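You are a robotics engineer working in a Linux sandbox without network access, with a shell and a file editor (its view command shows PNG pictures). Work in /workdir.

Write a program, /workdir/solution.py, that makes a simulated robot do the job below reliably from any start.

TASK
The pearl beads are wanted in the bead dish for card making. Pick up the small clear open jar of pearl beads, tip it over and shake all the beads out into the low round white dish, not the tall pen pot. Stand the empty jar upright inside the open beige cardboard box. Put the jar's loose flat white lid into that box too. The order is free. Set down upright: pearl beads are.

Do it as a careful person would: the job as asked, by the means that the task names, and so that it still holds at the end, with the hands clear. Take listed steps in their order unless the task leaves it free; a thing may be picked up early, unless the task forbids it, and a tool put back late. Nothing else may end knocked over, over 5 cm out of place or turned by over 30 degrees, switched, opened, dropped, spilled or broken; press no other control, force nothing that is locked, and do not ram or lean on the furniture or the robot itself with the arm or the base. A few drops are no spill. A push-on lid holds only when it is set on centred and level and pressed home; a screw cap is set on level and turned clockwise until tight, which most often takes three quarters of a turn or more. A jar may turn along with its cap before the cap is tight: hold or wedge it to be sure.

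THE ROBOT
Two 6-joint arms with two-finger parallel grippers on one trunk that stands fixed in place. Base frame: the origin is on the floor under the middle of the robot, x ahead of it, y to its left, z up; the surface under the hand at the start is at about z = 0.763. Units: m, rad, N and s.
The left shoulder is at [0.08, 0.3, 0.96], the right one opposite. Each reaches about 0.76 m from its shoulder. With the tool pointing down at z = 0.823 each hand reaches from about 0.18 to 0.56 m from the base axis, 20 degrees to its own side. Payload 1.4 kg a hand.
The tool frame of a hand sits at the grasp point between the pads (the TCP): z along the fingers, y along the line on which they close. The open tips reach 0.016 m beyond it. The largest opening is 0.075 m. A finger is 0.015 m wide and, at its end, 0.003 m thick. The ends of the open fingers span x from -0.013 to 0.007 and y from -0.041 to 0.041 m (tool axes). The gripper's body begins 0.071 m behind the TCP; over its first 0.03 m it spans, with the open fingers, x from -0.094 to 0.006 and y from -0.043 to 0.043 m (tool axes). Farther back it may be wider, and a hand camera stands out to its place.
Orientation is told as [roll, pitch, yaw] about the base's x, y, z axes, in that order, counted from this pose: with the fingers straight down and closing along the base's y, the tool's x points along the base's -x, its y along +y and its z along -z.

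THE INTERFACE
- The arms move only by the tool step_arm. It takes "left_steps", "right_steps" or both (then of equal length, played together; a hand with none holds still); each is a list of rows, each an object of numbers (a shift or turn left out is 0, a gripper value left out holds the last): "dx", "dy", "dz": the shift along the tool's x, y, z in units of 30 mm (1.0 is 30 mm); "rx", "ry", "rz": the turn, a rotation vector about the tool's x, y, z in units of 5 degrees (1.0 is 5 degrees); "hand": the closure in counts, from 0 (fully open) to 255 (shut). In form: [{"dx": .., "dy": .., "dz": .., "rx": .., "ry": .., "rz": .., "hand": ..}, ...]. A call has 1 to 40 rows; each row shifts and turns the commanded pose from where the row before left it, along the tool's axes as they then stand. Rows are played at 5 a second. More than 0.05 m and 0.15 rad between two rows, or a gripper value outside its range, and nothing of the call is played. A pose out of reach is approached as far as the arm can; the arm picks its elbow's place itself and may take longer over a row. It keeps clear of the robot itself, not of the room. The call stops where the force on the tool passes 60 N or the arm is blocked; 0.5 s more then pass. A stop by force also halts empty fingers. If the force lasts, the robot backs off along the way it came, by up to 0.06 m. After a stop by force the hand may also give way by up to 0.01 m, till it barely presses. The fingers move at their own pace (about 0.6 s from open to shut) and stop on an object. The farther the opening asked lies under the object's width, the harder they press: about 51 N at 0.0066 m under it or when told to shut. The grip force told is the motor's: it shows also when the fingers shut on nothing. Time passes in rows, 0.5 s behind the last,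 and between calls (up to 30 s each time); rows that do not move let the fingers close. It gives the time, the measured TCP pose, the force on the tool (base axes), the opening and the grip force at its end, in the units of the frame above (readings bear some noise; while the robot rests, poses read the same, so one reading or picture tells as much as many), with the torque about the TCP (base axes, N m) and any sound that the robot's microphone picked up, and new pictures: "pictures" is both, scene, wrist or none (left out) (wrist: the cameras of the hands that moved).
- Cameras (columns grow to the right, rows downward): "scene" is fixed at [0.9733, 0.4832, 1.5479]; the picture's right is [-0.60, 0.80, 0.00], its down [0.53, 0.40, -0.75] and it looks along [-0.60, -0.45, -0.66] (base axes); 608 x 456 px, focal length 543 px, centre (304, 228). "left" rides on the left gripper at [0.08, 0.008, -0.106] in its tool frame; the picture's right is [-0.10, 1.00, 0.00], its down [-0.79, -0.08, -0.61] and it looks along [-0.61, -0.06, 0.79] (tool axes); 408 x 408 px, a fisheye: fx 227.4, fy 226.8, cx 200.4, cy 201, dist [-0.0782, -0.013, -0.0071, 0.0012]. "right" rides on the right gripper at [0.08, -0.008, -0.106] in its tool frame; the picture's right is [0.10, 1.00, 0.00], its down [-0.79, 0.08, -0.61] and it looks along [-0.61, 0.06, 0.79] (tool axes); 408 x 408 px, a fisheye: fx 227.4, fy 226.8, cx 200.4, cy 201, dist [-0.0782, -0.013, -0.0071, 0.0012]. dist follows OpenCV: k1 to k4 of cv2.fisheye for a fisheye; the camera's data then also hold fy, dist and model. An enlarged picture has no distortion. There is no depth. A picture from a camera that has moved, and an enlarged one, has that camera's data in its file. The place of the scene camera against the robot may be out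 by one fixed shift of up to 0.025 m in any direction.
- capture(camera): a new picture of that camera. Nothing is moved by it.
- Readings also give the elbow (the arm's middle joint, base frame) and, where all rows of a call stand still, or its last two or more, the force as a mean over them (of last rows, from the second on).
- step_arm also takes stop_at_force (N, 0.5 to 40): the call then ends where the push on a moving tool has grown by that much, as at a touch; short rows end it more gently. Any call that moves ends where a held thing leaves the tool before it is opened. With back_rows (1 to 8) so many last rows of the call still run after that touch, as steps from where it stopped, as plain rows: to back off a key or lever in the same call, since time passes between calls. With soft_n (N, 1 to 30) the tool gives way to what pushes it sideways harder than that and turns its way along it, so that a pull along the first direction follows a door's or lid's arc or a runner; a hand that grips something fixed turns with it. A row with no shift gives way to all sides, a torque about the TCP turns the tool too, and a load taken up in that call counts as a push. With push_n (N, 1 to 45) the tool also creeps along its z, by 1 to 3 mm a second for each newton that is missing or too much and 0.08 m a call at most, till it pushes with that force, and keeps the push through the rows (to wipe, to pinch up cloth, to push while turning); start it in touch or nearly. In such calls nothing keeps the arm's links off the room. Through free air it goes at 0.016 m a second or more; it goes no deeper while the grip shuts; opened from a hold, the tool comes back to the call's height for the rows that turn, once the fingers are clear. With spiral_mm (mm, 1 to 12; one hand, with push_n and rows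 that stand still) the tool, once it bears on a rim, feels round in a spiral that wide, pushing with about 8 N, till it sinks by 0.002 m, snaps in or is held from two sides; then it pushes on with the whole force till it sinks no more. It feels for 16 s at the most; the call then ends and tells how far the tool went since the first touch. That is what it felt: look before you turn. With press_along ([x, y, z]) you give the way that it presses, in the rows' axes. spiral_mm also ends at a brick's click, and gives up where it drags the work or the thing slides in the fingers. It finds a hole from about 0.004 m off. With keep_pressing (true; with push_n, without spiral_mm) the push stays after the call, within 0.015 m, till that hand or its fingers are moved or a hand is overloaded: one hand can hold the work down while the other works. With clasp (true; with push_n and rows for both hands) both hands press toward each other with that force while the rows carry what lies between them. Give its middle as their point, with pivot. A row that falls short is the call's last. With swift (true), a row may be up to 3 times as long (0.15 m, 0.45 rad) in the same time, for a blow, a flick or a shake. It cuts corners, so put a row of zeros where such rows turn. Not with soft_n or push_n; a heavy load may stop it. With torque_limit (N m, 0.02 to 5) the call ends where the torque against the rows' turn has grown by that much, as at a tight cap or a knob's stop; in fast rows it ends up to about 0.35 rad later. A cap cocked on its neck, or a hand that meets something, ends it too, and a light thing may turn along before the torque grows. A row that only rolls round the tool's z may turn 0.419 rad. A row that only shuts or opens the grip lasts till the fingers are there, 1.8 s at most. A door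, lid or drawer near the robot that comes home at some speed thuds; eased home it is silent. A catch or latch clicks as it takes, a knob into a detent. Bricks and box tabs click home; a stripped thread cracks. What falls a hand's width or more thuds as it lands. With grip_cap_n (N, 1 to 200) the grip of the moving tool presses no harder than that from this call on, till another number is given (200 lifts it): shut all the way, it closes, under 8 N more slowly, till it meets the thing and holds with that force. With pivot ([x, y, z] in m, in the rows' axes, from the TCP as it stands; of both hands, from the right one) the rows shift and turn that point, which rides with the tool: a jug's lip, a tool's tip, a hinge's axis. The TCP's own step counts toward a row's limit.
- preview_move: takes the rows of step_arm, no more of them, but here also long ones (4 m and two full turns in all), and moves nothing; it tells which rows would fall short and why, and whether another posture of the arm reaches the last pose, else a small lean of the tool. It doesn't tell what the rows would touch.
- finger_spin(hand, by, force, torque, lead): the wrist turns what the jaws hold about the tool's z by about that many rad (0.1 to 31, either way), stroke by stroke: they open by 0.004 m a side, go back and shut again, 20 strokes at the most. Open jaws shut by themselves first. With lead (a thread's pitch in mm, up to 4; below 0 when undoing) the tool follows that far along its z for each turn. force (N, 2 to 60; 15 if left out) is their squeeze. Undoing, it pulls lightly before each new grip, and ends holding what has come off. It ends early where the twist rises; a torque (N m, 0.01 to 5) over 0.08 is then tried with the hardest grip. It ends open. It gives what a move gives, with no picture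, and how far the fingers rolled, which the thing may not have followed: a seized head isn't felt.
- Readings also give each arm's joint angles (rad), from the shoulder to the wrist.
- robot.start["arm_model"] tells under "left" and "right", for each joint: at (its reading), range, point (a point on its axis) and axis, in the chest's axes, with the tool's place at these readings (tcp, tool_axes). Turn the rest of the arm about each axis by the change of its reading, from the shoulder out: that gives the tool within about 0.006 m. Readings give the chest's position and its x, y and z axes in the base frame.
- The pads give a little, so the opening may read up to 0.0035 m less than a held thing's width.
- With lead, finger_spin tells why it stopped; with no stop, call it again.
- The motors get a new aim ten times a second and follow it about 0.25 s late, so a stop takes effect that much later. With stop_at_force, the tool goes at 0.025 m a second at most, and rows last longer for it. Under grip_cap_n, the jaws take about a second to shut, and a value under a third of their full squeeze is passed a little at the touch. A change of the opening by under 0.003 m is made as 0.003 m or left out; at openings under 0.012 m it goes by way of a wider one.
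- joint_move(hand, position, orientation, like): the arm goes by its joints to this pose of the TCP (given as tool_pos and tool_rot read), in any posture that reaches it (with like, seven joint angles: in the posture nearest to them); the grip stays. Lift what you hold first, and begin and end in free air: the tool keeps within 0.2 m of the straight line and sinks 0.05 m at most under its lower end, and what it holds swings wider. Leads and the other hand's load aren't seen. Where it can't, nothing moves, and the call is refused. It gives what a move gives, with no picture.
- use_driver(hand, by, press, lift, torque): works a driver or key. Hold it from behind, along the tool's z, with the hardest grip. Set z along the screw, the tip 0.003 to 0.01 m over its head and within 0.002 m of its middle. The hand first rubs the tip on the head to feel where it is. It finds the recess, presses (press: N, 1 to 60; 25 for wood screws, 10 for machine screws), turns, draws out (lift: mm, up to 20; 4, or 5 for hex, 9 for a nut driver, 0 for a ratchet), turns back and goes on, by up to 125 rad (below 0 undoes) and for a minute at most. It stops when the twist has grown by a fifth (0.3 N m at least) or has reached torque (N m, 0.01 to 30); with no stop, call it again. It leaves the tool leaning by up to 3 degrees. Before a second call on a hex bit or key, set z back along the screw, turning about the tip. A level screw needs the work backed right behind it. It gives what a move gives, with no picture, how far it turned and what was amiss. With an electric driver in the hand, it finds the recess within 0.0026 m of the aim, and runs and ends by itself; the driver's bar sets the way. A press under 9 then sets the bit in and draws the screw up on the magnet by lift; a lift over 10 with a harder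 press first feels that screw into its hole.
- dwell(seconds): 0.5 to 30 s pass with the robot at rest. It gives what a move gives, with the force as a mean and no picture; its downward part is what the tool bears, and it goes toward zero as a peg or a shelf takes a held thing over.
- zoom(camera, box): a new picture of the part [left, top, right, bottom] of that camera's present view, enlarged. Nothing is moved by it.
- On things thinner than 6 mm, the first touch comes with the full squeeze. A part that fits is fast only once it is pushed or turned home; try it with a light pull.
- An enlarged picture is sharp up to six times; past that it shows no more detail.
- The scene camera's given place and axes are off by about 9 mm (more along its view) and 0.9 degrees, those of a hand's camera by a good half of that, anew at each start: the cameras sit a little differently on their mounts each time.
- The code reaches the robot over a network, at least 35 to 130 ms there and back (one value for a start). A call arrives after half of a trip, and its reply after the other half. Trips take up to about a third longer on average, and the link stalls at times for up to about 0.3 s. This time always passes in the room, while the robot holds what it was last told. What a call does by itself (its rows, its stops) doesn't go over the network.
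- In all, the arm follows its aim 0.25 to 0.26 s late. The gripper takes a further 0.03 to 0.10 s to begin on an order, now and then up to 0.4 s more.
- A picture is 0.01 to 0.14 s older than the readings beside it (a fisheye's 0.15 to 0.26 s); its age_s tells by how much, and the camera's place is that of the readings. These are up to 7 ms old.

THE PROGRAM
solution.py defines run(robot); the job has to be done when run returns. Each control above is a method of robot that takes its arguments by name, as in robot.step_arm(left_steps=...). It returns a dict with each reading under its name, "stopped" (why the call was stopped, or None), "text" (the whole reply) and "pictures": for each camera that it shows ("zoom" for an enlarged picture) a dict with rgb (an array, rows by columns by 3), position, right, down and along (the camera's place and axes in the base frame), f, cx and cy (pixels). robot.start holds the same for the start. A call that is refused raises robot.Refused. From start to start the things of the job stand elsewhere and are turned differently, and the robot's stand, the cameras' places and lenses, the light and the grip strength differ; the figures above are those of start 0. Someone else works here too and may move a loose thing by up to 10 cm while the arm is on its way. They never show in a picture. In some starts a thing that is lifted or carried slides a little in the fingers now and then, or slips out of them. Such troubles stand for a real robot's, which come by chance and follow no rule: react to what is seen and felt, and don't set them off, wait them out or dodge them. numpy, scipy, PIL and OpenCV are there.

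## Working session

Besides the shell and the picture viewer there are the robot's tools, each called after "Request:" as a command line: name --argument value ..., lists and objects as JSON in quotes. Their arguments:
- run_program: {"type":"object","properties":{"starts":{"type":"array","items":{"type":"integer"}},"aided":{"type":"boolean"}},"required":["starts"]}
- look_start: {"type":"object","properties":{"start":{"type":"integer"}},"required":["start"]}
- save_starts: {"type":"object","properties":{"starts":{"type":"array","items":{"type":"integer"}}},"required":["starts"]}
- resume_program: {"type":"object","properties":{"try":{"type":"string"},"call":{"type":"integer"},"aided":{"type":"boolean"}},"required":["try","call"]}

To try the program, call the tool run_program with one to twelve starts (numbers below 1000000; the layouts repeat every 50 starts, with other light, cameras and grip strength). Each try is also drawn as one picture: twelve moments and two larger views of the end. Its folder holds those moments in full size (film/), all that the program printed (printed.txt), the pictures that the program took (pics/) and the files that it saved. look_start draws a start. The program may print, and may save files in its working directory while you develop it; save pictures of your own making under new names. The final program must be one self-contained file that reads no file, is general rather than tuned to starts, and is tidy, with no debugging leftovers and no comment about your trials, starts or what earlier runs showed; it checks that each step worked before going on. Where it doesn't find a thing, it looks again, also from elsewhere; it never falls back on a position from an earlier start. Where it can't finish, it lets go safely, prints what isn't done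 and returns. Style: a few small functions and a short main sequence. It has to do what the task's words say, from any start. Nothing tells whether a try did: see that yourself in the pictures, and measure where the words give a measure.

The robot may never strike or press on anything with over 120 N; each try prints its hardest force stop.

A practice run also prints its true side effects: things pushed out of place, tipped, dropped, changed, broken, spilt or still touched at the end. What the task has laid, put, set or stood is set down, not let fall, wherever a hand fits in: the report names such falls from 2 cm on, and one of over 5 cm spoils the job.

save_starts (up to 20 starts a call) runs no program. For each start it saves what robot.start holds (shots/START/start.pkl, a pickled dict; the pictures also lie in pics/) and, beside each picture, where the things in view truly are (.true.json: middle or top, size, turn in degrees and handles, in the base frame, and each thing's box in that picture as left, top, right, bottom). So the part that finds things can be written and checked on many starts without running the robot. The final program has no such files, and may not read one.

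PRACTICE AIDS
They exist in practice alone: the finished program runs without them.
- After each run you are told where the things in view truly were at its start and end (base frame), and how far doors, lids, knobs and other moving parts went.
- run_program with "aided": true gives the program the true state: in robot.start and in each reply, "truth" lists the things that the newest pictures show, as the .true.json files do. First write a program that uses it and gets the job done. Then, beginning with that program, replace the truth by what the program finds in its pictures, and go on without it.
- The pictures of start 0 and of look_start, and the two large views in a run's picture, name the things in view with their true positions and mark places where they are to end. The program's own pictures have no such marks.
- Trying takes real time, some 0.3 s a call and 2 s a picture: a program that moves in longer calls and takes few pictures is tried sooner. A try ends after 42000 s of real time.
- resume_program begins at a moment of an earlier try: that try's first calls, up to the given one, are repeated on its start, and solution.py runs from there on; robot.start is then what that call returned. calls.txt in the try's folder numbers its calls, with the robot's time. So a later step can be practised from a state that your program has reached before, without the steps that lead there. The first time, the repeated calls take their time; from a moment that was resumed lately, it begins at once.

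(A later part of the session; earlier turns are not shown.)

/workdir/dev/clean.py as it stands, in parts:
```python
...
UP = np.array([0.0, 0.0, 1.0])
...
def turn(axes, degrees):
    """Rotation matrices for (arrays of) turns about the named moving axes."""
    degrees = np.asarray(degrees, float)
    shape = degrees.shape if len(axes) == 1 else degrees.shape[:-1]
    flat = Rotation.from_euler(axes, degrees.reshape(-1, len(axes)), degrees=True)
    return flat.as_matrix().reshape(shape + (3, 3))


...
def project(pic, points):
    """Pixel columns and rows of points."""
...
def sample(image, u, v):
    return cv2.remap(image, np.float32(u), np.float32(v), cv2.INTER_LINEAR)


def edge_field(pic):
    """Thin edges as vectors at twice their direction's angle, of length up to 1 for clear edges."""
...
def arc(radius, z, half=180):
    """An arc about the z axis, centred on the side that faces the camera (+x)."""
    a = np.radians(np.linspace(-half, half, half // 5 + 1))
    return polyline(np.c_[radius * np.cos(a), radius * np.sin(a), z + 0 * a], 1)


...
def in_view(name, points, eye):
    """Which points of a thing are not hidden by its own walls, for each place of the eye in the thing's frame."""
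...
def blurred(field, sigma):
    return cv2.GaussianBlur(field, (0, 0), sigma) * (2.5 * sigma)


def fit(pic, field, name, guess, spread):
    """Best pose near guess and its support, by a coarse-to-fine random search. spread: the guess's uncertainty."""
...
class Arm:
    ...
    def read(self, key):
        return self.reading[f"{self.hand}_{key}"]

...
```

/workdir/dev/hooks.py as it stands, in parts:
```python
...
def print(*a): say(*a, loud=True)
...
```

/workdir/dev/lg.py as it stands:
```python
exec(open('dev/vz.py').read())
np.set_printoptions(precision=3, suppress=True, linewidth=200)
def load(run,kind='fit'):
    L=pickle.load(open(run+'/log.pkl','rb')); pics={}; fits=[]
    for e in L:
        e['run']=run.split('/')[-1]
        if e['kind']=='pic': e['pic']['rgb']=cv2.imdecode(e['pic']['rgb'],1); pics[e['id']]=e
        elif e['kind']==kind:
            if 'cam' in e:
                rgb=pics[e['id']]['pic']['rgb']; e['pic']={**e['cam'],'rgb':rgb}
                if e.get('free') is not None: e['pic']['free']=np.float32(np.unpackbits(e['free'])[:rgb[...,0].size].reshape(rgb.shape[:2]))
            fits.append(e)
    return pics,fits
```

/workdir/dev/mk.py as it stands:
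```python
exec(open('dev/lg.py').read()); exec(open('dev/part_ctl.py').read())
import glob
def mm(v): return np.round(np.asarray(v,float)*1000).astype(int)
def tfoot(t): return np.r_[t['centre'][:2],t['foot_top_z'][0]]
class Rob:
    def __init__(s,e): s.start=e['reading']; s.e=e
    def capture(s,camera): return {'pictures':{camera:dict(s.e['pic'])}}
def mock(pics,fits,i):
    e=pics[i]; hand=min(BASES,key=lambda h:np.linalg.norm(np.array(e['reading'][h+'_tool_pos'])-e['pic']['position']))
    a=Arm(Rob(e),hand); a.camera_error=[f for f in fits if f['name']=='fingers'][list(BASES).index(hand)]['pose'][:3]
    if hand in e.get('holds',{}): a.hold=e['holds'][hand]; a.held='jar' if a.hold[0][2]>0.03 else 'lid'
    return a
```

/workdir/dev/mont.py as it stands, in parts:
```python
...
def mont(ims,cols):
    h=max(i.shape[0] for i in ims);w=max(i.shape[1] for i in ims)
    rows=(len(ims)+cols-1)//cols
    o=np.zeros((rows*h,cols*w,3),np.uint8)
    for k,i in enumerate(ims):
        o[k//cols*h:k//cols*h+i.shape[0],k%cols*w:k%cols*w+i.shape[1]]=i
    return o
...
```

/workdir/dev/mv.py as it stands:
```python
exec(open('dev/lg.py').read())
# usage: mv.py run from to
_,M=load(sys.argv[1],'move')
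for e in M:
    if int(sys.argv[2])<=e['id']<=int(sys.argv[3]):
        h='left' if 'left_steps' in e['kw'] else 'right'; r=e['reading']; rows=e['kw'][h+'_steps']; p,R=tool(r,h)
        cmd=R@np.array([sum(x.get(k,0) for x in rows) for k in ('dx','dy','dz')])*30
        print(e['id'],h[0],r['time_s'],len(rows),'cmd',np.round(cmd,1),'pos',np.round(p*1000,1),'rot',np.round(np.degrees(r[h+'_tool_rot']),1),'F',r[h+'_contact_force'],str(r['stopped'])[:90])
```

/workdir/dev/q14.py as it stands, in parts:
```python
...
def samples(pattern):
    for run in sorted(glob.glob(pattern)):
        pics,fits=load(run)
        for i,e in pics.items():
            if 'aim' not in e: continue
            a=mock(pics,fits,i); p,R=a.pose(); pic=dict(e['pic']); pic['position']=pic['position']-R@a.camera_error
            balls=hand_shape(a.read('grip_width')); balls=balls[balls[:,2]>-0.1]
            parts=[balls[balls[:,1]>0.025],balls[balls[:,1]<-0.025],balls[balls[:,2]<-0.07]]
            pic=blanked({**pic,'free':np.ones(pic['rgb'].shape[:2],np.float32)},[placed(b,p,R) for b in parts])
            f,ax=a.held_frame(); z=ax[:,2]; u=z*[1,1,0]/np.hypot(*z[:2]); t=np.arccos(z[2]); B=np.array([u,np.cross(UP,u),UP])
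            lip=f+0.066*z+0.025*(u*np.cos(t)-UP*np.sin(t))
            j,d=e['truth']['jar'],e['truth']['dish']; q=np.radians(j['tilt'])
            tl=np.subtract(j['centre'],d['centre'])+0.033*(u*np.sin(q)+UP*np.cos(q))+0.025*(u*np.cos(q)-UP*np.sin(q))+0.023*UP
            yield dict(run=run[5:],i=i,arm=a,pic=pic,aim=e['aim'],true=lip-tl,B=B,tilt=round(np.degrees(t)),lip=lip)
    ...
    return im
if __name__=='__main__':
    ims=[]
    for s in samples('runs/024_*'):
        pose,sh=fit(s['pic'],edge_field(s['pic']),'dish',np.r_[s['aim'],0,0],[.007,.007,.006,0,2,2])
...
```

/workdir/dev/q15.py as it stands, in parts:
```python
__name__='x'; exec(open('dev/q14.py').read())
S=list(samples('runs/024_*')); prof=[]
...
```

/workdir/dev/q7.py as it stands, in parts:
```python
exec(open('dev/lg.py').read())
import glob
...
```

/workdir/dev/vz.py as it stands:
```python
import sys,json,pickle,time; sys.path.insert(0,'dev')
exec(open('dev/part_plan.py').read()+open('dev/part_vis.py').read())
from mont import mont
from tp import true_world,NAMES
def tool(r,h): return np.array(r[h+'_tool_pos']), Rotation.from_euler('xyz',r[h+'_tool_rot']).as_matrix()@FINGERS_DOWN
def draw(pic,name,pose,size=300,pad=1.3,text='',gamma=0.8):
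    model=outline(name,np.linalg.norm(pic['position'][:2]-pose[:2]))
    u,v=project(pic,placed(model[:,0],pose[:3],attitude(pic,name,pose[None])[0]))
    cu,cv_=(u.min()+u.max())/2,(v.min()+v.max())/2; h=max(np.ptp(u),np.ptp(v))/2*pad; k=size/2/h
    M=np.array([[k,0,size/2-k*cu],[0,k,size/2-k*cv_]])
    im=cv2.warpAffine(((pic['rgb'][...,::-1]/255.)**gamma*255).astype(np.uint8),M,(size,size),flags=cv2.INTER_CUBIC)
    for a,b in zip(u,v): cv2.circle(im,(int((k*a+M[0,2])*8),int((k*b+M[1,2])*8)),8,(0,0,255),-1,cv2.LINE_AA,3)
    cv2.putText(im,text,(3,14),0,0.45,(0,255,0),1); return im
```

View /workdir/dev/out/s.png

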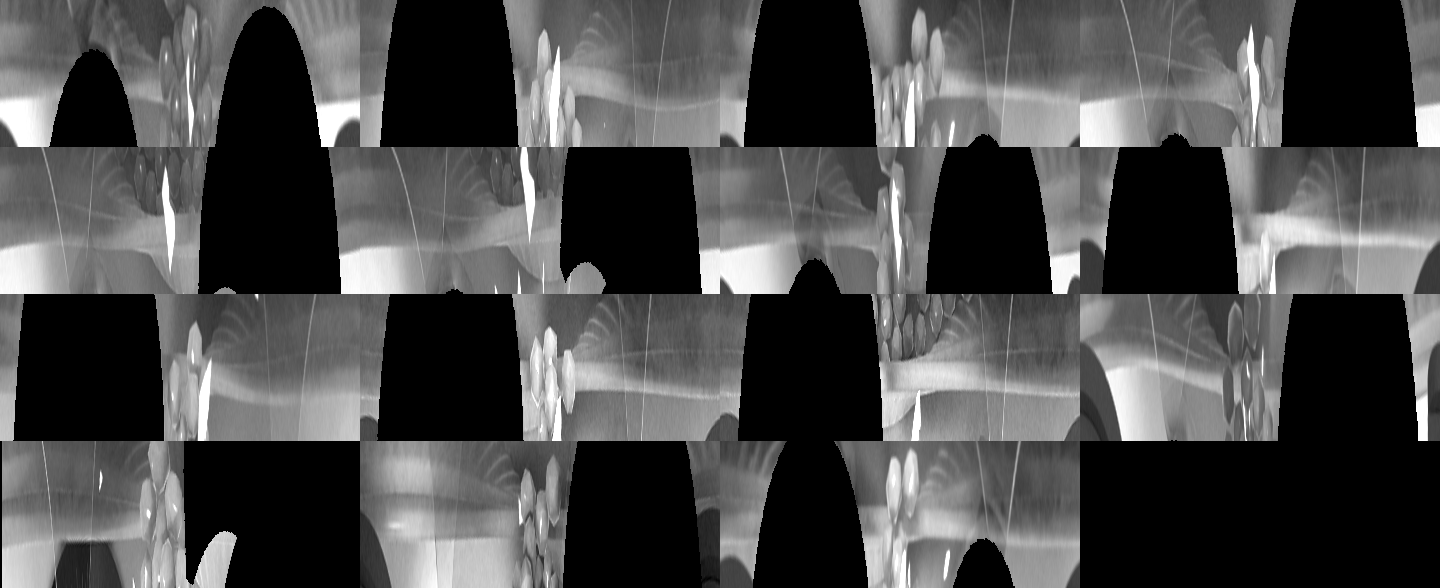

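```bash
cd /workdir && cat > dev/q16.py <<'E'
__name__='x'; exec(open('dev/q14.py').read()); import itertools
S=list(samples('runs/024_*'))
def field(pic,sig,k):
    grey=cv2.GaussianBlur(pic["rgb"].mean(2,dtype=np.float32),(0,0),sig)
    gx,gy=cv2.Scharr(grey,-1,1,0)/32,cv2.Scharr(grey,-1,0,1)/32
    ridge=cv2.Canny(np.int16(gx*100),np.int16(gy*100),1,1,L2gradient=True)>0
    gx,gy=gx/(grey+40),gy/(grey+40); st=np.hypot(gx,gy)
    noise=k*(0.002+4*np.percentile(st[grey>25],20))
    w=ridge*pic['free']/(st**2+noise**2)
    return np.float32(np.dstack([gx*gx-gy*gy,2*gx*gy])*w[...,None])
G=np.array([(x,y,z) for x in np.arange(-.016,.0161,.001) for y in np.arange(-.02,.0201,.001) for z in np.arange(-.012,.0121,.003)])
RINGS=[(0.0447,0.0445),(0.0405,0.0457),(0.0385,0.0365),(0.0365,0.01)]
def ringscore(s,F,r,z,P):
    pic=s['pic']; m=arc(r,z); R=np.eye(3)[None]
    u,v=project(pic,P[:,None]+m[:,0]); du,dv=np.subtract(project(pic,P[:,None]+m[:,0]+1e-3*m[:,1]),(u,v))
    e=sample(F,u,v); match=np.clip((e[...,0]*(dv*dv-du*du)-e[...,1]*2*du*dv)/(du*du+dv*dv+1e-9),-1,1)
    return (match*in_view('dish',m[:,0],(pic['position']-P)[:,None])).mean(1)
for sig,k,b in [(0.9,1,1.3),(0.9,1,2.5),(0.9,2,2.5),(1.8,1,2.5),(1.8,2,2.5),(1.8,3,3.5)]:
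    D=[]
    for s in S:
        P=s['aim'][:3]+G@s['B']; F=blurred(field(s['pic'],sig,k),b); D.append(np.array([ringscore(s,F,r,z,P) for r,z in RINGS]))
    for w in [(1,1,1,1),(1,0,0,0),(1,0,0,1),(2,1,0,1)]:
        pr=0.004*((G/[.007,.007,.004])**2).sum(1)
        E=np.array([s['B']@(s['aim'][:3]-s['true'])+G[(np.array(w)@d/sum(w)-pr).argmax()] for s,d in zip(S,D)])*1000
        print(sig,k,b,w,'mean',np.round(E.mean(0),1),'rms',np.round(np.sqrt((E**2).mean(0)),1),'max',np.round(abs(E).max(0)))
E=np.array([s['B']@(s['aim'][:3]-s['true']) for s in S])*1000; print('prior',np.round(np.sqrt((E**2).mean(0)),1))
E
time python dev/q16.py
```

```text
0.9 1 1.3 (1, 1, 1, 1) mean [-1.1 -2.5 -0.6] rms [2.5 3.7 3.9] max [ 5.  8. 11.]
0.9 1 1.3 (1, 0, 0, 0) mean [-1.5 -2.5 -0.8] rms [3.5 4.5 5.5] max [13. 12. 14.]
0.9 1 1.3 (1, 0, 0, 1) mean [-0.4 -2.3 -1. ] rms [3.  4.7 6.1] max [ 7. 16. 14.]
0.9 1 1.3 (2, 1, 0, 1) mean [-0.7 -1.9 -0.9] rms [2.4 3.7 4.9] max [ 6.  9. 11.]
0.9 1 2.5 (1, 1, 1, 1) mean [-1.2 -2.8  0.1] rms [2.9 3.9 3.1] max [9. 9. 6.]
0.9 1 2.5 (1, 0, 0, 0) mean [-1.9 -2.1 -2.7] rms [4.6 4.3 6.2] max [18.  9. 14.]
0.9 1 2.5 (1, 0, 0, 1) mean [-0.4 -2.8 -1.9] rms [2.8 5.2 5.7] max [ 8. 15. 13.]
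0.9 1 2.5 (2, 1, 0, 1) mean [-0.7 -2.6 -1.8] rms [2.6 4.4 4.7] max [ 6. 10. 11.]
0.9 2 2.5 (1, 1, 1, 1) mean [-1.1 -2.8 -0.1] rms [2.5 3.8 3.7] max [ 9.  9. 11.]
0.9 2 2.5 (1, 0, 0, 0) mean [-2.  -2.2 -2. ] rms [4.5 4.3 5.6] max [18.  9. 14.]
0.9 2 2.5 (1, 0, 0, 1) mean [-0.7 -2.  -0.9] rms [2.8 4.3 5.1] max [ 9.  9. 14.]
0.9 2 2.5 (2, 1, 0, 1) mean [-0.9 -2.7 -1.3] rms [2.7 4.2 4.1] max [ 6. 10.  9.]
1.8 1 2.5 (1, 1, 1, 1) mean [-0.8 -3.1 -0.9] rms [2.4 4.3 3.3] max [ 7. 12.  8.]
1.8 1 2.5 (1, 0, 0, 0) mean [-1.2 -3.2 -3.3] rms [4.1 4.7 6.6] max [10.  9. 17.]
1.8 1 2.5 (1, 0, 0, 1) mean [ 0.4 -2.5 -1.9] rms [4.2 6.  6. ] max [17. 19. 14.]
1.8 1 2.5 (2, 1, 0, 1) mean [-0.6 -2.7 -2.1] rms [2.6 4.6 4.9] max [ 6. 11. 11.]
1.8 2 2.5 (1, 1, 1, 1) mean [-1.  -2.7 -0.5] rms [2.3 3.8 3.9] max [6. 9. 8.]
1.8 2 2.5 (1, 0, 0, 0) mean [-1.2 -2.8 -2.7] rms [4.  4.5 6.2] max [10.  9. 17.]
1.8 2 2.5 (1, 0, 0, 1) mean [-0.5 -2.3 -0.9] rms [3.4 4.2 5.2] max [10.  9. 12.]
1.8 2 2.5 (2, 1, 0, 1) mean [-0.8 -2.3 -1.1] rms [2.4 4.  4.6] max [ 6. 10. 11.]
1.8 3 3.5 (1, 1, 1, 1) mean [-1.4 -2.6 -0.3] rms [3.4 3.7 3.2] max [10.  9.  8.]
1.8 3 3.5 (1, 0, 0, 0) mean [-1.6 -3.  -2.5] rms [4.5 5.3 6.1] max [12. 19. 14.]
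1.8 3 3.5 (1, 0, 0, 1) mean [-0.7 -2.6 -0.9] rms [3.4 4.9 5.4] max [11. 18. 13.]
1.8 3 3.5 (2, 1, 0, 1) mean [-0.9 -2.6 -1.3] rms [2.6 4.1 4. ] max [ 6. 10.  9.]
prior [2.7 4.3 2.8]
real	1m2.203s
user	0m57.619s
sys	0m6.301s
```

```bash
cd /workdir && cat > dev/q17.py <<'E'
__name__='x'; exec(open('dev/q14.py').read()); __name__='__main__'
S=list(samples('runs/024_*'))
def scaled(pic,k):
    rgb=cv2.resize(pic['rgb'],None,fx=k,fy=k,interpolation=cv2.INTER_AREA); k=rgb.shape[0]/pic['rgb'].shape[0]
    return {**pic,'rgb':rgb,'free':cv2.resize(pic['free'],rgb.shape[1::-1]),'f':pic['f']*k,'cx':pic['cx']*k,'cy':pic['cy']*k}
def trial(cfg):
    k,bonus,tilt,zs=cfg; rng=np.random.default_rng(0); E=[];P=[];SH=[];FAR=[]
    for s in S:
        pic=scaled(s['pic'],k); F=edge_field(pic); pic={**pic,'free':1-(1-pic['free'])*bonus/0.3}
        for _ in range(2):
            d=rng.normal(size=3)*[.004,.007,.005]
            pose,sh=fit(pic,F,'dish',np.r_[s['true']+d@s['B'],0,0,0],[.007,.007,zs,0,tilt,tilt])
            E.append(s['B']@(pose[:3]+0.06*(turn('XY',pose[4:])[:,2]-UP)-s['true'])); P.append(d); SH.append(sh)
    E=np.array(E)*1000; P=np.array(P)*1000; f=lambda E:(np.round(np.sqrt((E**2).mean(0)),1),np.round(abs(E).max(0)))
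    return ' '.join(map(str,(cfg,'mean',np.round(E.mean(0),1),*f(E),'blend',*f(.7*E+.3*P),'prior',f(P)[1],'share',np.round(np.percentile(SH,[0,50,100]),2))))
from multiprocessing import Pool
for o in Pool(2).imap(trial,[(1,0.3,0,.004),(1,0,0,.004),(0.6,0.3,0,.004),(0.6,0.15,0,.004),(0.6,0,0,.004),(0.6,0,2,.004),(0.45,0,0,.004),(0.45,0.3,0,.004)]): print(o)
E
time python dev/q17.py | sed 's/  */ /g; s/\[ /[/g'
```

```text
(1, 0.3, 0, 0.004) mean [-0.8 -2.2 0.6] [3.4 4.1 4. ] [11. 11. 12.] blend [3. 4. 3.7] [9. 11. 11.] prior [12. 22. 10.] share [0.24 0.35 0.45]
(1, 0, 0, 0.004) mean [-0.7 -2.3 -0.1] [3.6 4. 3.8] [16. 11. 10.] blend [3.1 3.9 3.6] [13. 11. 8.] prior [12. 22. 10.] share [0.14 0.24 0.36]
(0.6, 0.3, 0, 0.004) mean [-0.5 -2.1 0.5] [3.4 4.2 4.2] [11. 12. 11.] blend [3. 4.1 3.9] [8. 12. 10.] prior [12. 22. 10.] share [0.25 0.36 0.48]
(0.6, 0.15, 0, 0.004) mean [-0.7 -2. 0.4] [3.2 4. 4.1] [11. 12. 10.] blend [2.9 4. 3.8] [8. 11. 8.] prior [12. 22. 10.] share [0.2 0.31 0.44]
(0.6, 0, 0, 0.004) mean [-0.9 -1.9 0. ] [3.1 4. 4.3] [11. 11. 12.] blend [2.8 3.9 3.9] [9. 11. 10.] prior [12. 22. 10.] share [0.15 0.26 0.4 ]
(0.6, 0, 2, 0.004) mean [-0.5 -1.8 0.3] [3.6 4.1 3.6] [15. 12. 12.] blend [3.1 3.9 3.5] [12. 11. 10.] prior [12. 22. 10.] share [0.16 0.28 0.41]
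(0.45, 0, 0, 0.004) mean [-0.6 -1.8 -0.6] [3.5 4.4 4.6] [12. 13. 12.] blend [3. 4.1 4.2] [10. 11. 11.] prior [12. 22. 10.] share [0.14 0.27 0.42]
(0.45, 0.3, 0, 0.004) mean [-0.8 -2. 0.1] [3.2 4. 4. ] [11. 11. 10.] blend [2.8 3.9 3.7] [9. 11. 8.] prior [12. 22. 10.] share [0.26 0.37 0.52]
real	2m7.830s
user	4m2.281s
sys	0m8.084s
```

```bash
cd /workdir && grep "#\(3[0-9]\|4[0-9]\|15[0-9]\|16[0-9]\|17[0-9]\) " runs/024_start125/detail.txt | grep -v "check_hold<\|fingers\|close_up" | cut -c1-150; python dev/mv.py runs/024_start125 155 165 | cut -c1-130; echo; grep "#\(1[789][0-9]\) " runs/024_start132/detail.txt | grep -v "check_hold<\|fingers\|close_up" | cut -c1-150; python dev/mv.py runs/024_start132 180 189 | cut -c1-130
```

```text
  #36 lower lid dz -16 vs expected 0 True F [0.5, 0.0, 4.3] true over table 4 tilt 3
  #44 sight<home_in<check_places box 0.72 d=[18, 17, -1] [13.9  3.8 -4.4] off [20, 12, 10]
  #45 sight<check_places<next_step lid 0.77 d=[3, 12, 10] [ 0.   2.5 -3.8] off [17, 14, 12]
  #152   hold jar bel-true [-1, 13, 11] tilt bel 4 true 1
  #152 plan_put ['right', 'jar'] 14 [ 0.581 -0.238  0.77 ] -41.189138182928644
  #155   hold jar bel-true [2, 2, 2] tilt bel 0 true 7
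  #156 sight<home_in<put box 0.64 d=[19, -6, -10] [12.2  4.3 -2.3] off [10, 12, 1]
  #156 plan_put ['right', 'jar'] 14 [ 0.595 -0.257  0.764] -43.37433909190944
  #162 lower jar dz -3 vs expected 10 True F [2.5, 1.1, 0.5] true over table 10 tilt 7
  #163 [truth] jar moved by [1, -8, -9] tilt 0
  #169 sight<home_in<check_places box 0.70 d=[16, 13, 4] [13.7  3.5 -4.3] off [20, 12, 9]
  #170 sight<check_places<next_step jar 0.66 d=[10, -1, -4] [ 0.   2.8 -3.8] off [20, 12, 9]
157 r 234.2 4 cmd [ 44.8 -48.1 -29.4] pos [ 585.8 -251.5  901.7] rot [ -0.7 -26.2 -43.4] F [-14.2, -2.9, -2.5] None
158 r 235.8 5 cmd [  3.8  -0.  -38. ] pos [ 588.6 -251.8  862.8] rot [ -0.2 -25.4 -43.3] F [-10.6, -2.3, -1.6] None
159 r 237.6 6 cmd [  7.2  -5.6 -41. ] pos [ 598.7 -253.9  825.5] rot [  0.  -25.9 -43.1] F [-1.5, 0.1, 0.9] None
160 r 238.4 1 cmd [-3.3 -3.4 -3.7] pos [ 591.  -258.9  810. ] rot [ -1.2 -25.1 -42.7] F [5.4, 0.7, 0.3] None
161 r 239.4 2 cmd [ 4.4  1.5 11.8] pos [ 593.6 -257.4  817. ] rot [ -0.6 -25.1 -42.9] F [-1.5, -0.5, -2.1] None
162 r 241.0 5 cmd [0. 0. 0.] pos [ 598.4 -257.2  814.2] rot [  0.5 -25.9 -43.4] F [2.5, 1.1, 0.5] None
163 r 242.2 2 cmd [0. 0. 0.] pos [ 598.4 -257.1  813.9] rot [  0.5 -25.9 -43.3] F [1.2, 0.0, 0.6] None
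164 r 245.6 14 cmd [ -8.4   8.7 100.1] pos [ 586.7 -249.7  903.6] rot [ -0.1 -25.3 -42.7] F [0.5, -0.3, -2.6] None
165 r 246.8 2 cmd [ 1.7  1.3 10.4] pos [ 590.4 -247.4  921.4] rot [  1.5 -26.3 -43.7] F [11.4, 1.6, 1.5] None

  #175   hold jar bel-true [-1, 2, 7] tilt bel 2 true 0
  #175 plan_put ['right', 'jar'] -2 [ 0.731 -0.217  0.768] 43.060075420288626
  #177   hold jar bel-true [-1, -2, 5] tilt bel 0 true 1
  #178 sight<home_in<put box 0.70 d=[-13, 0, -1] [89.5  0.8  0. ] off [-1, -2, 8]
  #178 plan_put ['right', 'jar'] 2 [ 0.763 -0.178  0.766] 21.849021154070037
  #182 [truth] lid moved by [16, 1, 0] tilt 0
  #182 [truth] box moved by [16, 2, 0] tilt 0
  #185 [truth] lid moved by [-3, 0, 0] tilt 0
  #185 [truth] box moved by [-4, -1, 0] tilt 0
  #185 [unmet] set_down [-6, 0, -12] F [8.1, 0.2, -2.9]
  #186 lower jar dz -1 vs expected 4 True F [0.5, -1.1, -0.3] true over table 4 tilt 2
  #188 [truth] jar moved by [-5, -2, 0] tilt 0
  #188 [truth] lid moved by [-6, -1, 0] tilt 0
  #188 [truth] box moved by [-6, -2, 0] tilt 0
  #193 sight<home_in<check_places box 0.76 d=[7, 9, -1] [88.5  1.6 -0.4] off [2, 5, 6]
  #194 sight<check_places<next_step jar 0.50 d=[-5, -1, -1] [0.  2.5 0.6] off [7, 7, 5]
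180 r 272.4 1 cmd [-1.8  3.9 -4.7] pos [ 741.  -185.9  904.3] rot [  0.2 -61.7  21.5] F [-12.8, -2.8, -0.8] None
181 r 274.0 5 cmd [ 10.5   3.2 -35.6] pos [ 749.7 -183.1  869. ] rot [  0.3 -61.2  21.5] F [-9.9, -1.8, 0.1] None
182 r 276.0 7 cmd [ 19.5   7.  -40.9] pos [ 776.6 -177.6  855. ] rot [ -1.  -65.2  22.6] F [5.2, 1.1, 2.1] None
183 r 277.3 4 cmd [-11.3   0.9 -27.7] pos [ 765.4 -175.3  813.1] rot [  1.5 -61.6  20.6] F [6.3, 0.3, -0.3] None
184 r 278.3 2 cmd [ 1.2 -1.3 13.7] pos [ 764.5 -175.5  813.5] rot [  1.3 -61.5  20.6] F [1.8, 0.1, 0.5] None
185 r 279.2 2 cmd [ 2.4 -1.  13.3] pos [ 760.8 -176.3  814.7] rot [  1.1 -60.   21. ] F [8.1, 0.2, -2.9] None
186 r 280.8 5 cmd [0. 0. 0.] pos [ 762.1 -176.2  813.2] rot [  0.9 -60.6  21.2] F [0.5, -1.1, -0.3] None
187 r 281.9 2 cmd [0. 0. 0.] pos [ 763.8 -176.4  818.1] rot [  0.2 -61.   21.9] F [-0.4, -0.3, 1.8] None
188 r 285.3 14 cmd [-22.6  -9.8 100.4] pos [ 740.  -183.1  900.8] rot [  0.8 -60.1  21.3] F [11.5, 3.1, -1.0] None
189 r 286.5 3 cmd [-0.6 -3.1 17.3] pos [ 737.8 -185.6  914.8] rot [  0.3 -60.5  21.9] F [-0.5, 0.3, -3.1] None
```

```bash
cd /workdir && grep -h "reach\]" runs/024_start123/detail.txt runs/021_start111/detail.txt | cut -c1-100; cat > dev/bd.py <<'E'
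exec(open('dev/lg.py').read())
ims=[]
for run in sys.argv[1:]:
    _,B=load(run,'bead')
    for b in B:
        u,v=project(b['pic'],np.array([0,0,0.03])); u,v=int(u),int(v); im=b['pic']['rgb'][max(0,v-92):v+68,u-70:u+70,::-1]
        im=cv2.resize(np.uint8(np.clip(im*(150/np.median(im)),0,255)),(168,192)); cv2.putText(im,f"{run.split('start')[1]} {b['value']:.2f}",(2,186),0,0.5,(0,255,255),1); ims.append(im)
cv2.imwrite('dev/out/s.png',mont(ims,10))
E
python dev/bd.py runs/021_* runs/024_*
```

```text
  #96 [reach] pour<next_step<attempt left -0.04 end 0.06
  #98 [reach] pour<next_step<attempt left -0.06 end 0.06
  #100 [reach] pour<next_step<attempt left -0.08 end 0.06
  #135 [reach] pour<next_step<attempt left -0.03 end 0.11
  #137 [reach] pour<next_step<attempt left -0.05 end 0.11
  #170 [reach] pour<next_step<attempt left -0.03 end 0.11
  #173 [reach] pour<next_step<attempt left -0.05 end 0.11
  #175 [reach] pour<next_step<attempt left -0.07 end 0.11
  #93 [reach] pour<next_step<attempt left -0.03 end 0.04
  #95 [reach] pour<next_step<attempt left -0.04 end 0.04
  #97 [reach] pour<next_step<attempt left -0.06 end 0.04
```

View /workdir/dev/out/s.png

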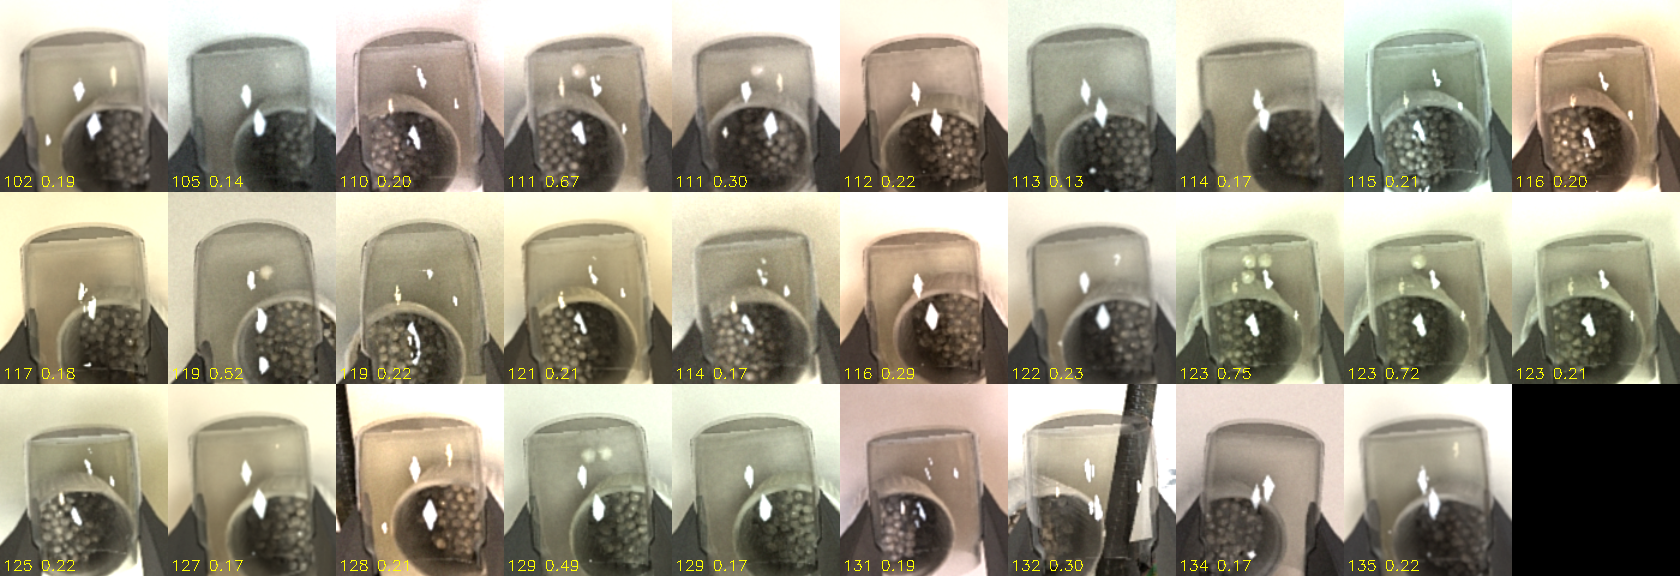

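```bash
cd /workdir && cat dev/part_plan.py
```

```text
import cv2
import numpy as np
from scipy.ndimage import uniform_filter1d
from scipy.spatial.transform import Rotation

UP = np.array([0.0, 0.0, 1.0])
FINGERS_DOWN = np.diag([-1.0, 1.0, -1.0])
BASES = {"left": np.array([0.06, 0.3, 0.96]), "right": np.array([0.06, -0.3, 0.96])}

RADIUS = {"jar": 0.029, "lid": 0.0295, "dish": 0.045}
HEIGHT = {"jar": 0.066, "lid": 0.012, "dish": 0.046, "box": 0.06}
BOX_HALF = np.array([0.075, 0.1075])
BEAD_RADIUS = 0.004
WORK_AREA = (np.array([0.52, -0.04, 0.76]), 0.33, 0.6)
LEANS = np.array([0, 10, 18, 26, 33, 40, 46, 52, 57, 62])   # degrees of the fingers from the vertical
POUR_TILTS = np.arange(0, 131, 5)
LOOK_TILT = 50      # no bead leaves the jar up to this tilt
FRICTION_PLAY = np.array([0.015, 0.015, 0.06])  # how far friction alone can hold a hand back from its aim
FIRM, EMPTY = 0.053, 0.045  # a grip narrower than these has only the jar's neck, or nothing
HOVER = 0.1         # height at which things are carried
AMPLE = 0.009       # safety margin that needs no bettering
HOPELESS = -0.03    # margin of what is out of reach
SEEN, SURE = 0.42, 0.58     # shares of an outline that have to show in a picture
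VIEW_RADIUS = 220   # pixels of a hand camera's round picture


# ---------------------------------------------------------------- geometry
def turn(axes, degrees):
    """Rotation matrices for (arrays of) turns about the named moving axes."""
    degrees = np.asarray(degrees, float)
    shape = degrees.shape if len(axes) == 1 else degrees.shape[:-1]
    flat = Rotation.from_euler(axes, degrees.reshape(-1, len(axes)), degrees=True)
    return flat.as_matrix().reshape(shape + (3, 3))


def apply(R, v):
    return (R @ np.asarray(v, float)[..., None])[..., 0]


def bearing(hand, p):
    """Direction of a point from an arm's base, in degrees."""
    d = p - BASES[hand]
    return np.degrees(np.arctan2(d[..., 1], d[..., 0]))


def joint_room(hand, p, R):
    """How far (rad) the arm's joints stay from their ends at these tool poses; below 0 is out of reach."""
    x, z = R[..., 0], R[..., 2]
    wrist = p - 0.166 * z - 0.0438 * x - BASES[hand]
    out = wrist * [1, 1, 0]
    span = np.linalg.norm(out, axis=-1)
    out = out / span[..., None]
    swing = np.arcsin(np.clip((z * np.cross(UP, out)).sum(-1), -1, 1))
    pitch = np.arctan2((z * out).sum(-1), z[..., 2]) % (2 * np.pi)
    level = np.cos(pitch)[..., None] * out - np.sin(pitch)[..., None] * UP
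    roll = np.arctan2((np.cross(level, x) * z).sum(-1), (level * x).sum(-1))
    r, h = span - 0.02 - 0.0742 * np.sin(pitch), wrist[..., 2] - 0.0742 * np.cos(pitch)
    upper, fore = 0.264, 0.2522
    bend = np.arccos(np.clip((r * r + h * h - upper ** 2 - fore ** 2) / (2 * upper * fore), -1, 1))
    shoulder = np.arctan2(r, h) - np.arctan2(fore * np.sin(bend), upper + fore * np.cos(bend))
    stretch = 8 * (upper + fore - 0.002 - np.hypot(r, h))
    return np.min([stretch, 2.8 - bend, 1.536 + shoulder, 1.536 - abs(pitch - shoulder - bend - 0.24),
                   1.536 - abs(swing), 2.059 - abs(roll)], axis=0)


def hand_shape(opening):
    """Balls (x, y, z, radius) in the tool frame that stand for fingers, body, wrist and camera."""
    plate = [*np.linspace((0.006, 0.015), (0.006, -0.073), 9), *np.linspace((-0.007, 0.015), (-0.094, -0.062), 10), (-0.094, -0.075)]
    balls = [(x, side * (opening / 2 + share * np.interp(-z, [-0.016, 0.02, 0.062], [0.003, 0.009, 0.029])), z, 0)
             for x, z in plate for side in (-1, 1) for share in (0, 1)]
    balls += [(x, y, z, 0.005) for x in (-0.09, 0.002) for y in (-0.04, -0.02, 0, 0.02, 0.04) for z in (-0.075, -0.095)]
    balls += [(x, 0, -0.125, 0.009) for x in np.arange(0, 0.08, 0.012)]
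    balls += [(0.086, 0, -0.12, 0.02), (-0.085, 0, -0.112, 0.018), (-0.044, 0, -0.125, 0.033), (-0.044, 0, -0.166, 0.048)]
    return np.array(balls, float)


def held_shape(name, hold):
    """Balls in the tool frame that stand for a held thing. hold is the tool's pose in the thing's frame."""
    rings = [RADIUS[name] * turn("Z", a)[:, 0] + z * UP for a in range(0, 360, 24) for z in np.linspace(0, HEIGHT[name], 5)]
    return np.pad((rings - hold[0]) @ hold[1], ((0, 0), (0, 1)))


def placed(balls, p, R):
    return p[..., None, :] + balls[:, :3] @ np.swapaxes(R, -1, -2)


def distance(points, world, skip=()):
    """Distance of points from the things on the table. A thing's place is (x, y, z of its foot, yaw)."""
    nearest = np.full(points.shape[:-1], 1.0)
    for name, place in world.items():
        if name in skip:
            continue
        d = points - place[:3]
        if name == "box":
            aside = abs((abs(d @ turn("Z", place[3]))[..., :2] - BOX_HALF + 0.002).max(-1)) - 0.002
        else:
            aside = np.hypot(d[..., 0], d[..., 1]) - RADIUS[name]
        above = d[..., 2] - HEIGHT[name]
        gap = np.hypot(np.maximum(aside, 0), np.maximum(above, 0)) + np.minimum(np.maximum(aside, above), 0)
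        nearest = np.minimum(nearest, gap)
    return nearest


def in_box(name, world):
    if name not in world or "box" not in world:
        return False
    inside = abs((world[name][:3] - world["box"][:3]) @ turn("Z", world["box"][3]))
    return bool((inside[:2] < BOX_HALF - 0.015).all())


# ---------------------------------------------------------------- planning
def grip_pose(name, foot, heading, lean):
    """Tool pose that grips a thing standing at foot, with the fingers leaning toward heading."""
    R = turn("ZY", np.stack(np.broadcast_arrays(heading, -lean), -1)) @ FINGERS_DOWN
    if name == "lid":
        lowest_corner = R @ [0.007, 0, 0.016]
        return foot - 0.012 * R[..., 2] * [1, 1, 0] + (0.0035 - lowest_corner[..., 2:]) * UP, R
    return foot + 0.044 * UP + 0.004 * R[..., 2], R


def way_out(R):
    """The way from a grip into free air: up, and back the more the fingers lean."""
    return UP - 0.3 * R[..., 2] * [1, 1, 0]


def rate_grips(hand, name, feet, world):
    """Safety margins (m) and best headings for gripping or setting down a thing, by place and lean."""
    feet = np.asarray(feet)[:, None, None, :3]
    aside = np.arange(-84, 85, 12)
    heading = bearing(hand, feet) + aside
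    p, R = grip_pose(name, feet, heading, LEANS[:, None])
    balls = hand_shape(0.075)
    room = np.minimum(joint_room(hand, p, R), joint_room(hand, p + HOVER * way_out(R), R))
    ok = room > 0
    margin = np.where(ok, np.minimum(0.12 * room + 0.003, 0.022), HOPELESS)
    points, out = placed(balls, p[ok], R[ok]), way_out(R[ok])[:, None]
    over_table = points[..., 2] - balls[:, 3] - feet[0, 0, 0, 2]
    gaps = [over_table[:, balls[:, 2] < -0.05].min(-1) + 0.002]
    gaps += [(distance(points + rise * out, world, [name]) - balls[:, 3]).min(-1) for rise in (0, 0.02, 0.045)]
    margin[ok] = np.minimum(margin[ok], np.min(gaps, axis=0))
    margin -= 2e-5 * abs(aside)
    best = margin.argmax(-1)[..., None]
    return margin.max(-1), np.take_along_axis(np.broadcast_to(heading, margin.shape), best, -1)[..., 0]


def limited(rated, room):
    """Each hand's margins and headings, given the room that each place leaves."""
    return {hand: (np.minimum(m, room[:, None]) + 0.03 * room[:, None], h) for hand, (m, h) in rated.items()}


def rate_box(name, world):
    """Places in the box with, for each hand, the margins and headings of setting a thing down there."""
    grid = np.array([(x, y, 0.001) for x in np.linspace(-0.028, 0.028, 5) for y in np.linspace(-0.06, 0.06, 9)])
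    spots = world["box"][:3] + grid @ turn("Z", world["box"][3]).T
    other = "jar" if name == "lid" else "lid"
    room = np.minimum((BOX_HALF - 0.003 - abs(grid[:, :2])).min(1),
                      np.linalg.norm(spots[:, :2] - world[other][:2], axis=1) - RADIUS[other]) - RADIUS[name]
    if name == "lid" and not in_box("jar", world):
        for_jar = np.max([m.max(1) for m, _ in rate_box("jar", {**world, "lid": world["jar"]})[1].values()], axis=0)
        apart = np.linalg.norm(spots[:, None] - spots, axis=-1) - RADIUS["jar"] - RADIUS["lid"]
        room = np.minimum(room, np.minimum(apart, for_jar).max(1))
    return spots, limited({hand: rate_grips(hand, name, spots, world) for hand in BASES}, room)


def rate_table(name, world, spots, onward):
    """The same for places on the table, from which a new grip has to go on with the margins onward[hand][lean]."""
    rated = {hand: rate_grips(hand, name, spots, world) for hand in BASES}
    room = np.max([np.minimum(rated[hand][0], onward[hand]).max(1) for hand in BASES], axis=0)
    room = np.minimum(room, distance(spots + 0.005 * UP, world, [name]) - RADIUS[name] - 0.01)
    room[[in_box(name, {**world, name: spot}) for spot in spots]] = HOPELESS
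    return spots, limited(rated, room)


def pour_poses(world, hold, toward, spin):
    """Tool poses (tilt, choice) that tip the jar about its lip, with the lip as low over the dish as is safe."""
    dish, (grip_p, grip_R) = world["dish"][:3], hold
    jar = held_shape("jar", hold)
    balls = np.vstack([jar + [0, 0, 0, 0.003], hand_shape(0.058)])
    toward, spin, tilt = np.broadcast_arrays(toward, spin, POUR_TILTS[:, None])
    tipped = turn("ZY", np.stack([toward, tilt], -1))
    jar_R = tipped @ turn("Z", spin)
    short = np.interp(tilt, [120, 130], [0.02, 0.016])[..., None]
    foot = dish - short * turn("Z", toward)[..., 0] - apply(tipped, [0.025, 0, HEIGHT["jar"]])
    p, R = foot + apply(jar_R, grip_p), jar_R @ grip_R
    points, sway = placed(balls, p, R), np.interp(tilt, [120, 130], [0.008, 0.018])[..., None]
    ground = dish[2] + HEIGHT["dish"] * (np.arange(len(balls)) < len(jar))
    for name in ("dish", "box"):
        near = distance(points * [1, 1, 0] + world[name][2] * UP, {name: world[name]}) < balls[:, 3] + sway
        ground = np.maximum(ground, dish[2] + near * HEIGHT[name])
    lip = (ground + balls[:, 3] - points[..., 2]).max(-1) + np.interp(tilt, [0, LOOK_TILT, 80], [0.032, 0.017, 0.006])
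    lip = np.maximum(lip, uniform_filter1d(lip, 3, axis=0))
    return p + lip[..., None] * UP, R, lip


def beyond_dish(toward):
    """The shift of the tipped jar that gives the hand's camera a free view of the dish."""
    return 0.11 * turn("Z", toward)[..., 0] + 0.01 * UP


def plan_pour(hand, world, hold):
    """Margin, pouring direction and the jar's spin for the lowest pour that the arm can follow."""
    aside, spin = [a.ravel() for a in np.meshgrid(np.arange(-104, 105, 8), np.arange(-60, 61, 5))]
    toward = bearing(hand, world["dish"][:3]) + aside - spin
    p, R, lip = pour_poses(world, hold, toward, spin)
    early = POUR_TILTS <= LOOK_TILT
    room = np.minimum(joint_room(hand, p, R).min(0), joint_room(hand, p[early] + beyond_dish(toward), R[early]).min(0))
    drop = lip[POUR_TILTS >= 105].mean(0) - HEIGHT["dish"]
    margin = np.where(room > 0.02, np.minimum(0.16 * room, 0.014) + 0.3 * (0.045 - drop), HOPELESS)
    best = margin.argmax()
    return margin[best], toward[best], spin[best]


def rate_aim(name, world, full):
    """For each hand and lean, the margin of what is next to do with a thing: pouring from it, or boxing it."""
    if name == "jar" and full:
        holds = [grip_pose("jar", np.zeros(3), 0, lean) if lean > 55 else None for lean in LEANS]
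        return {hand: [plan_pour(hand, world, hold)[0] if hold else HOPELESS for hold in holds] for hand in BASES}
    return {hand: margins.max(0) for hand, (margins, _) in rate_box(name, world)[1].items()}


def plan_grip(name, world, spots, full):
    """Margin, hand and lean to pick a thing up with: for its aim, or for a better place if that is much safer."""
    def best(onward):
        margins = {hand: np.minimum(rate_grips(hand, name, [world[name]], world)[0][0], onward[hand]) - 2e-5 * LEANS
                   for hand in BASES}
        return max((m.max(), hand, m.argmax()) for hand, m in margins.items())

    aim = rate_aim(name, world, full)
    direct = best(aim)
    if direct[0] >= AMPLE:
        return direct
    relayed = best({hand: m.max(0) for hand, (m, _) in rate_table(name, world, spots, aim)[1].items()})
    return relayed if relayed[0] > direct[0] + 0.004 else direct


def plan_put(hand, lean, name, world, spots, full):
    """Margin, place and heading to set a held thing down with: in the box, or where a new grip does much better."""
    def best(places, rated):
        margins, headings = rated[hand]
        i = margins[:, lean].argmax()
        return margins[i, lean], places[i], headings[i, lean]

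    direct = (-1, None, None) if name == "jar" and full else best(*rate_box(name, world))
    if direct[0] >= AMPLE:
        return direct
    relayed = best(*rate_table(name, world, spots, rate_aim(name, world, full)))
    return relayed if relayed[0] > direct[0] + 0.004 else direct


def spots_between(world):
    """Places between the things, which are sure to be on the table."""
    shares = np.array([w for w in np.ndindex(7, 7, 7, 7) if sum(w) == 6]) / 6
    return shares @ np.array(list(world.values()))[:, :3]
```

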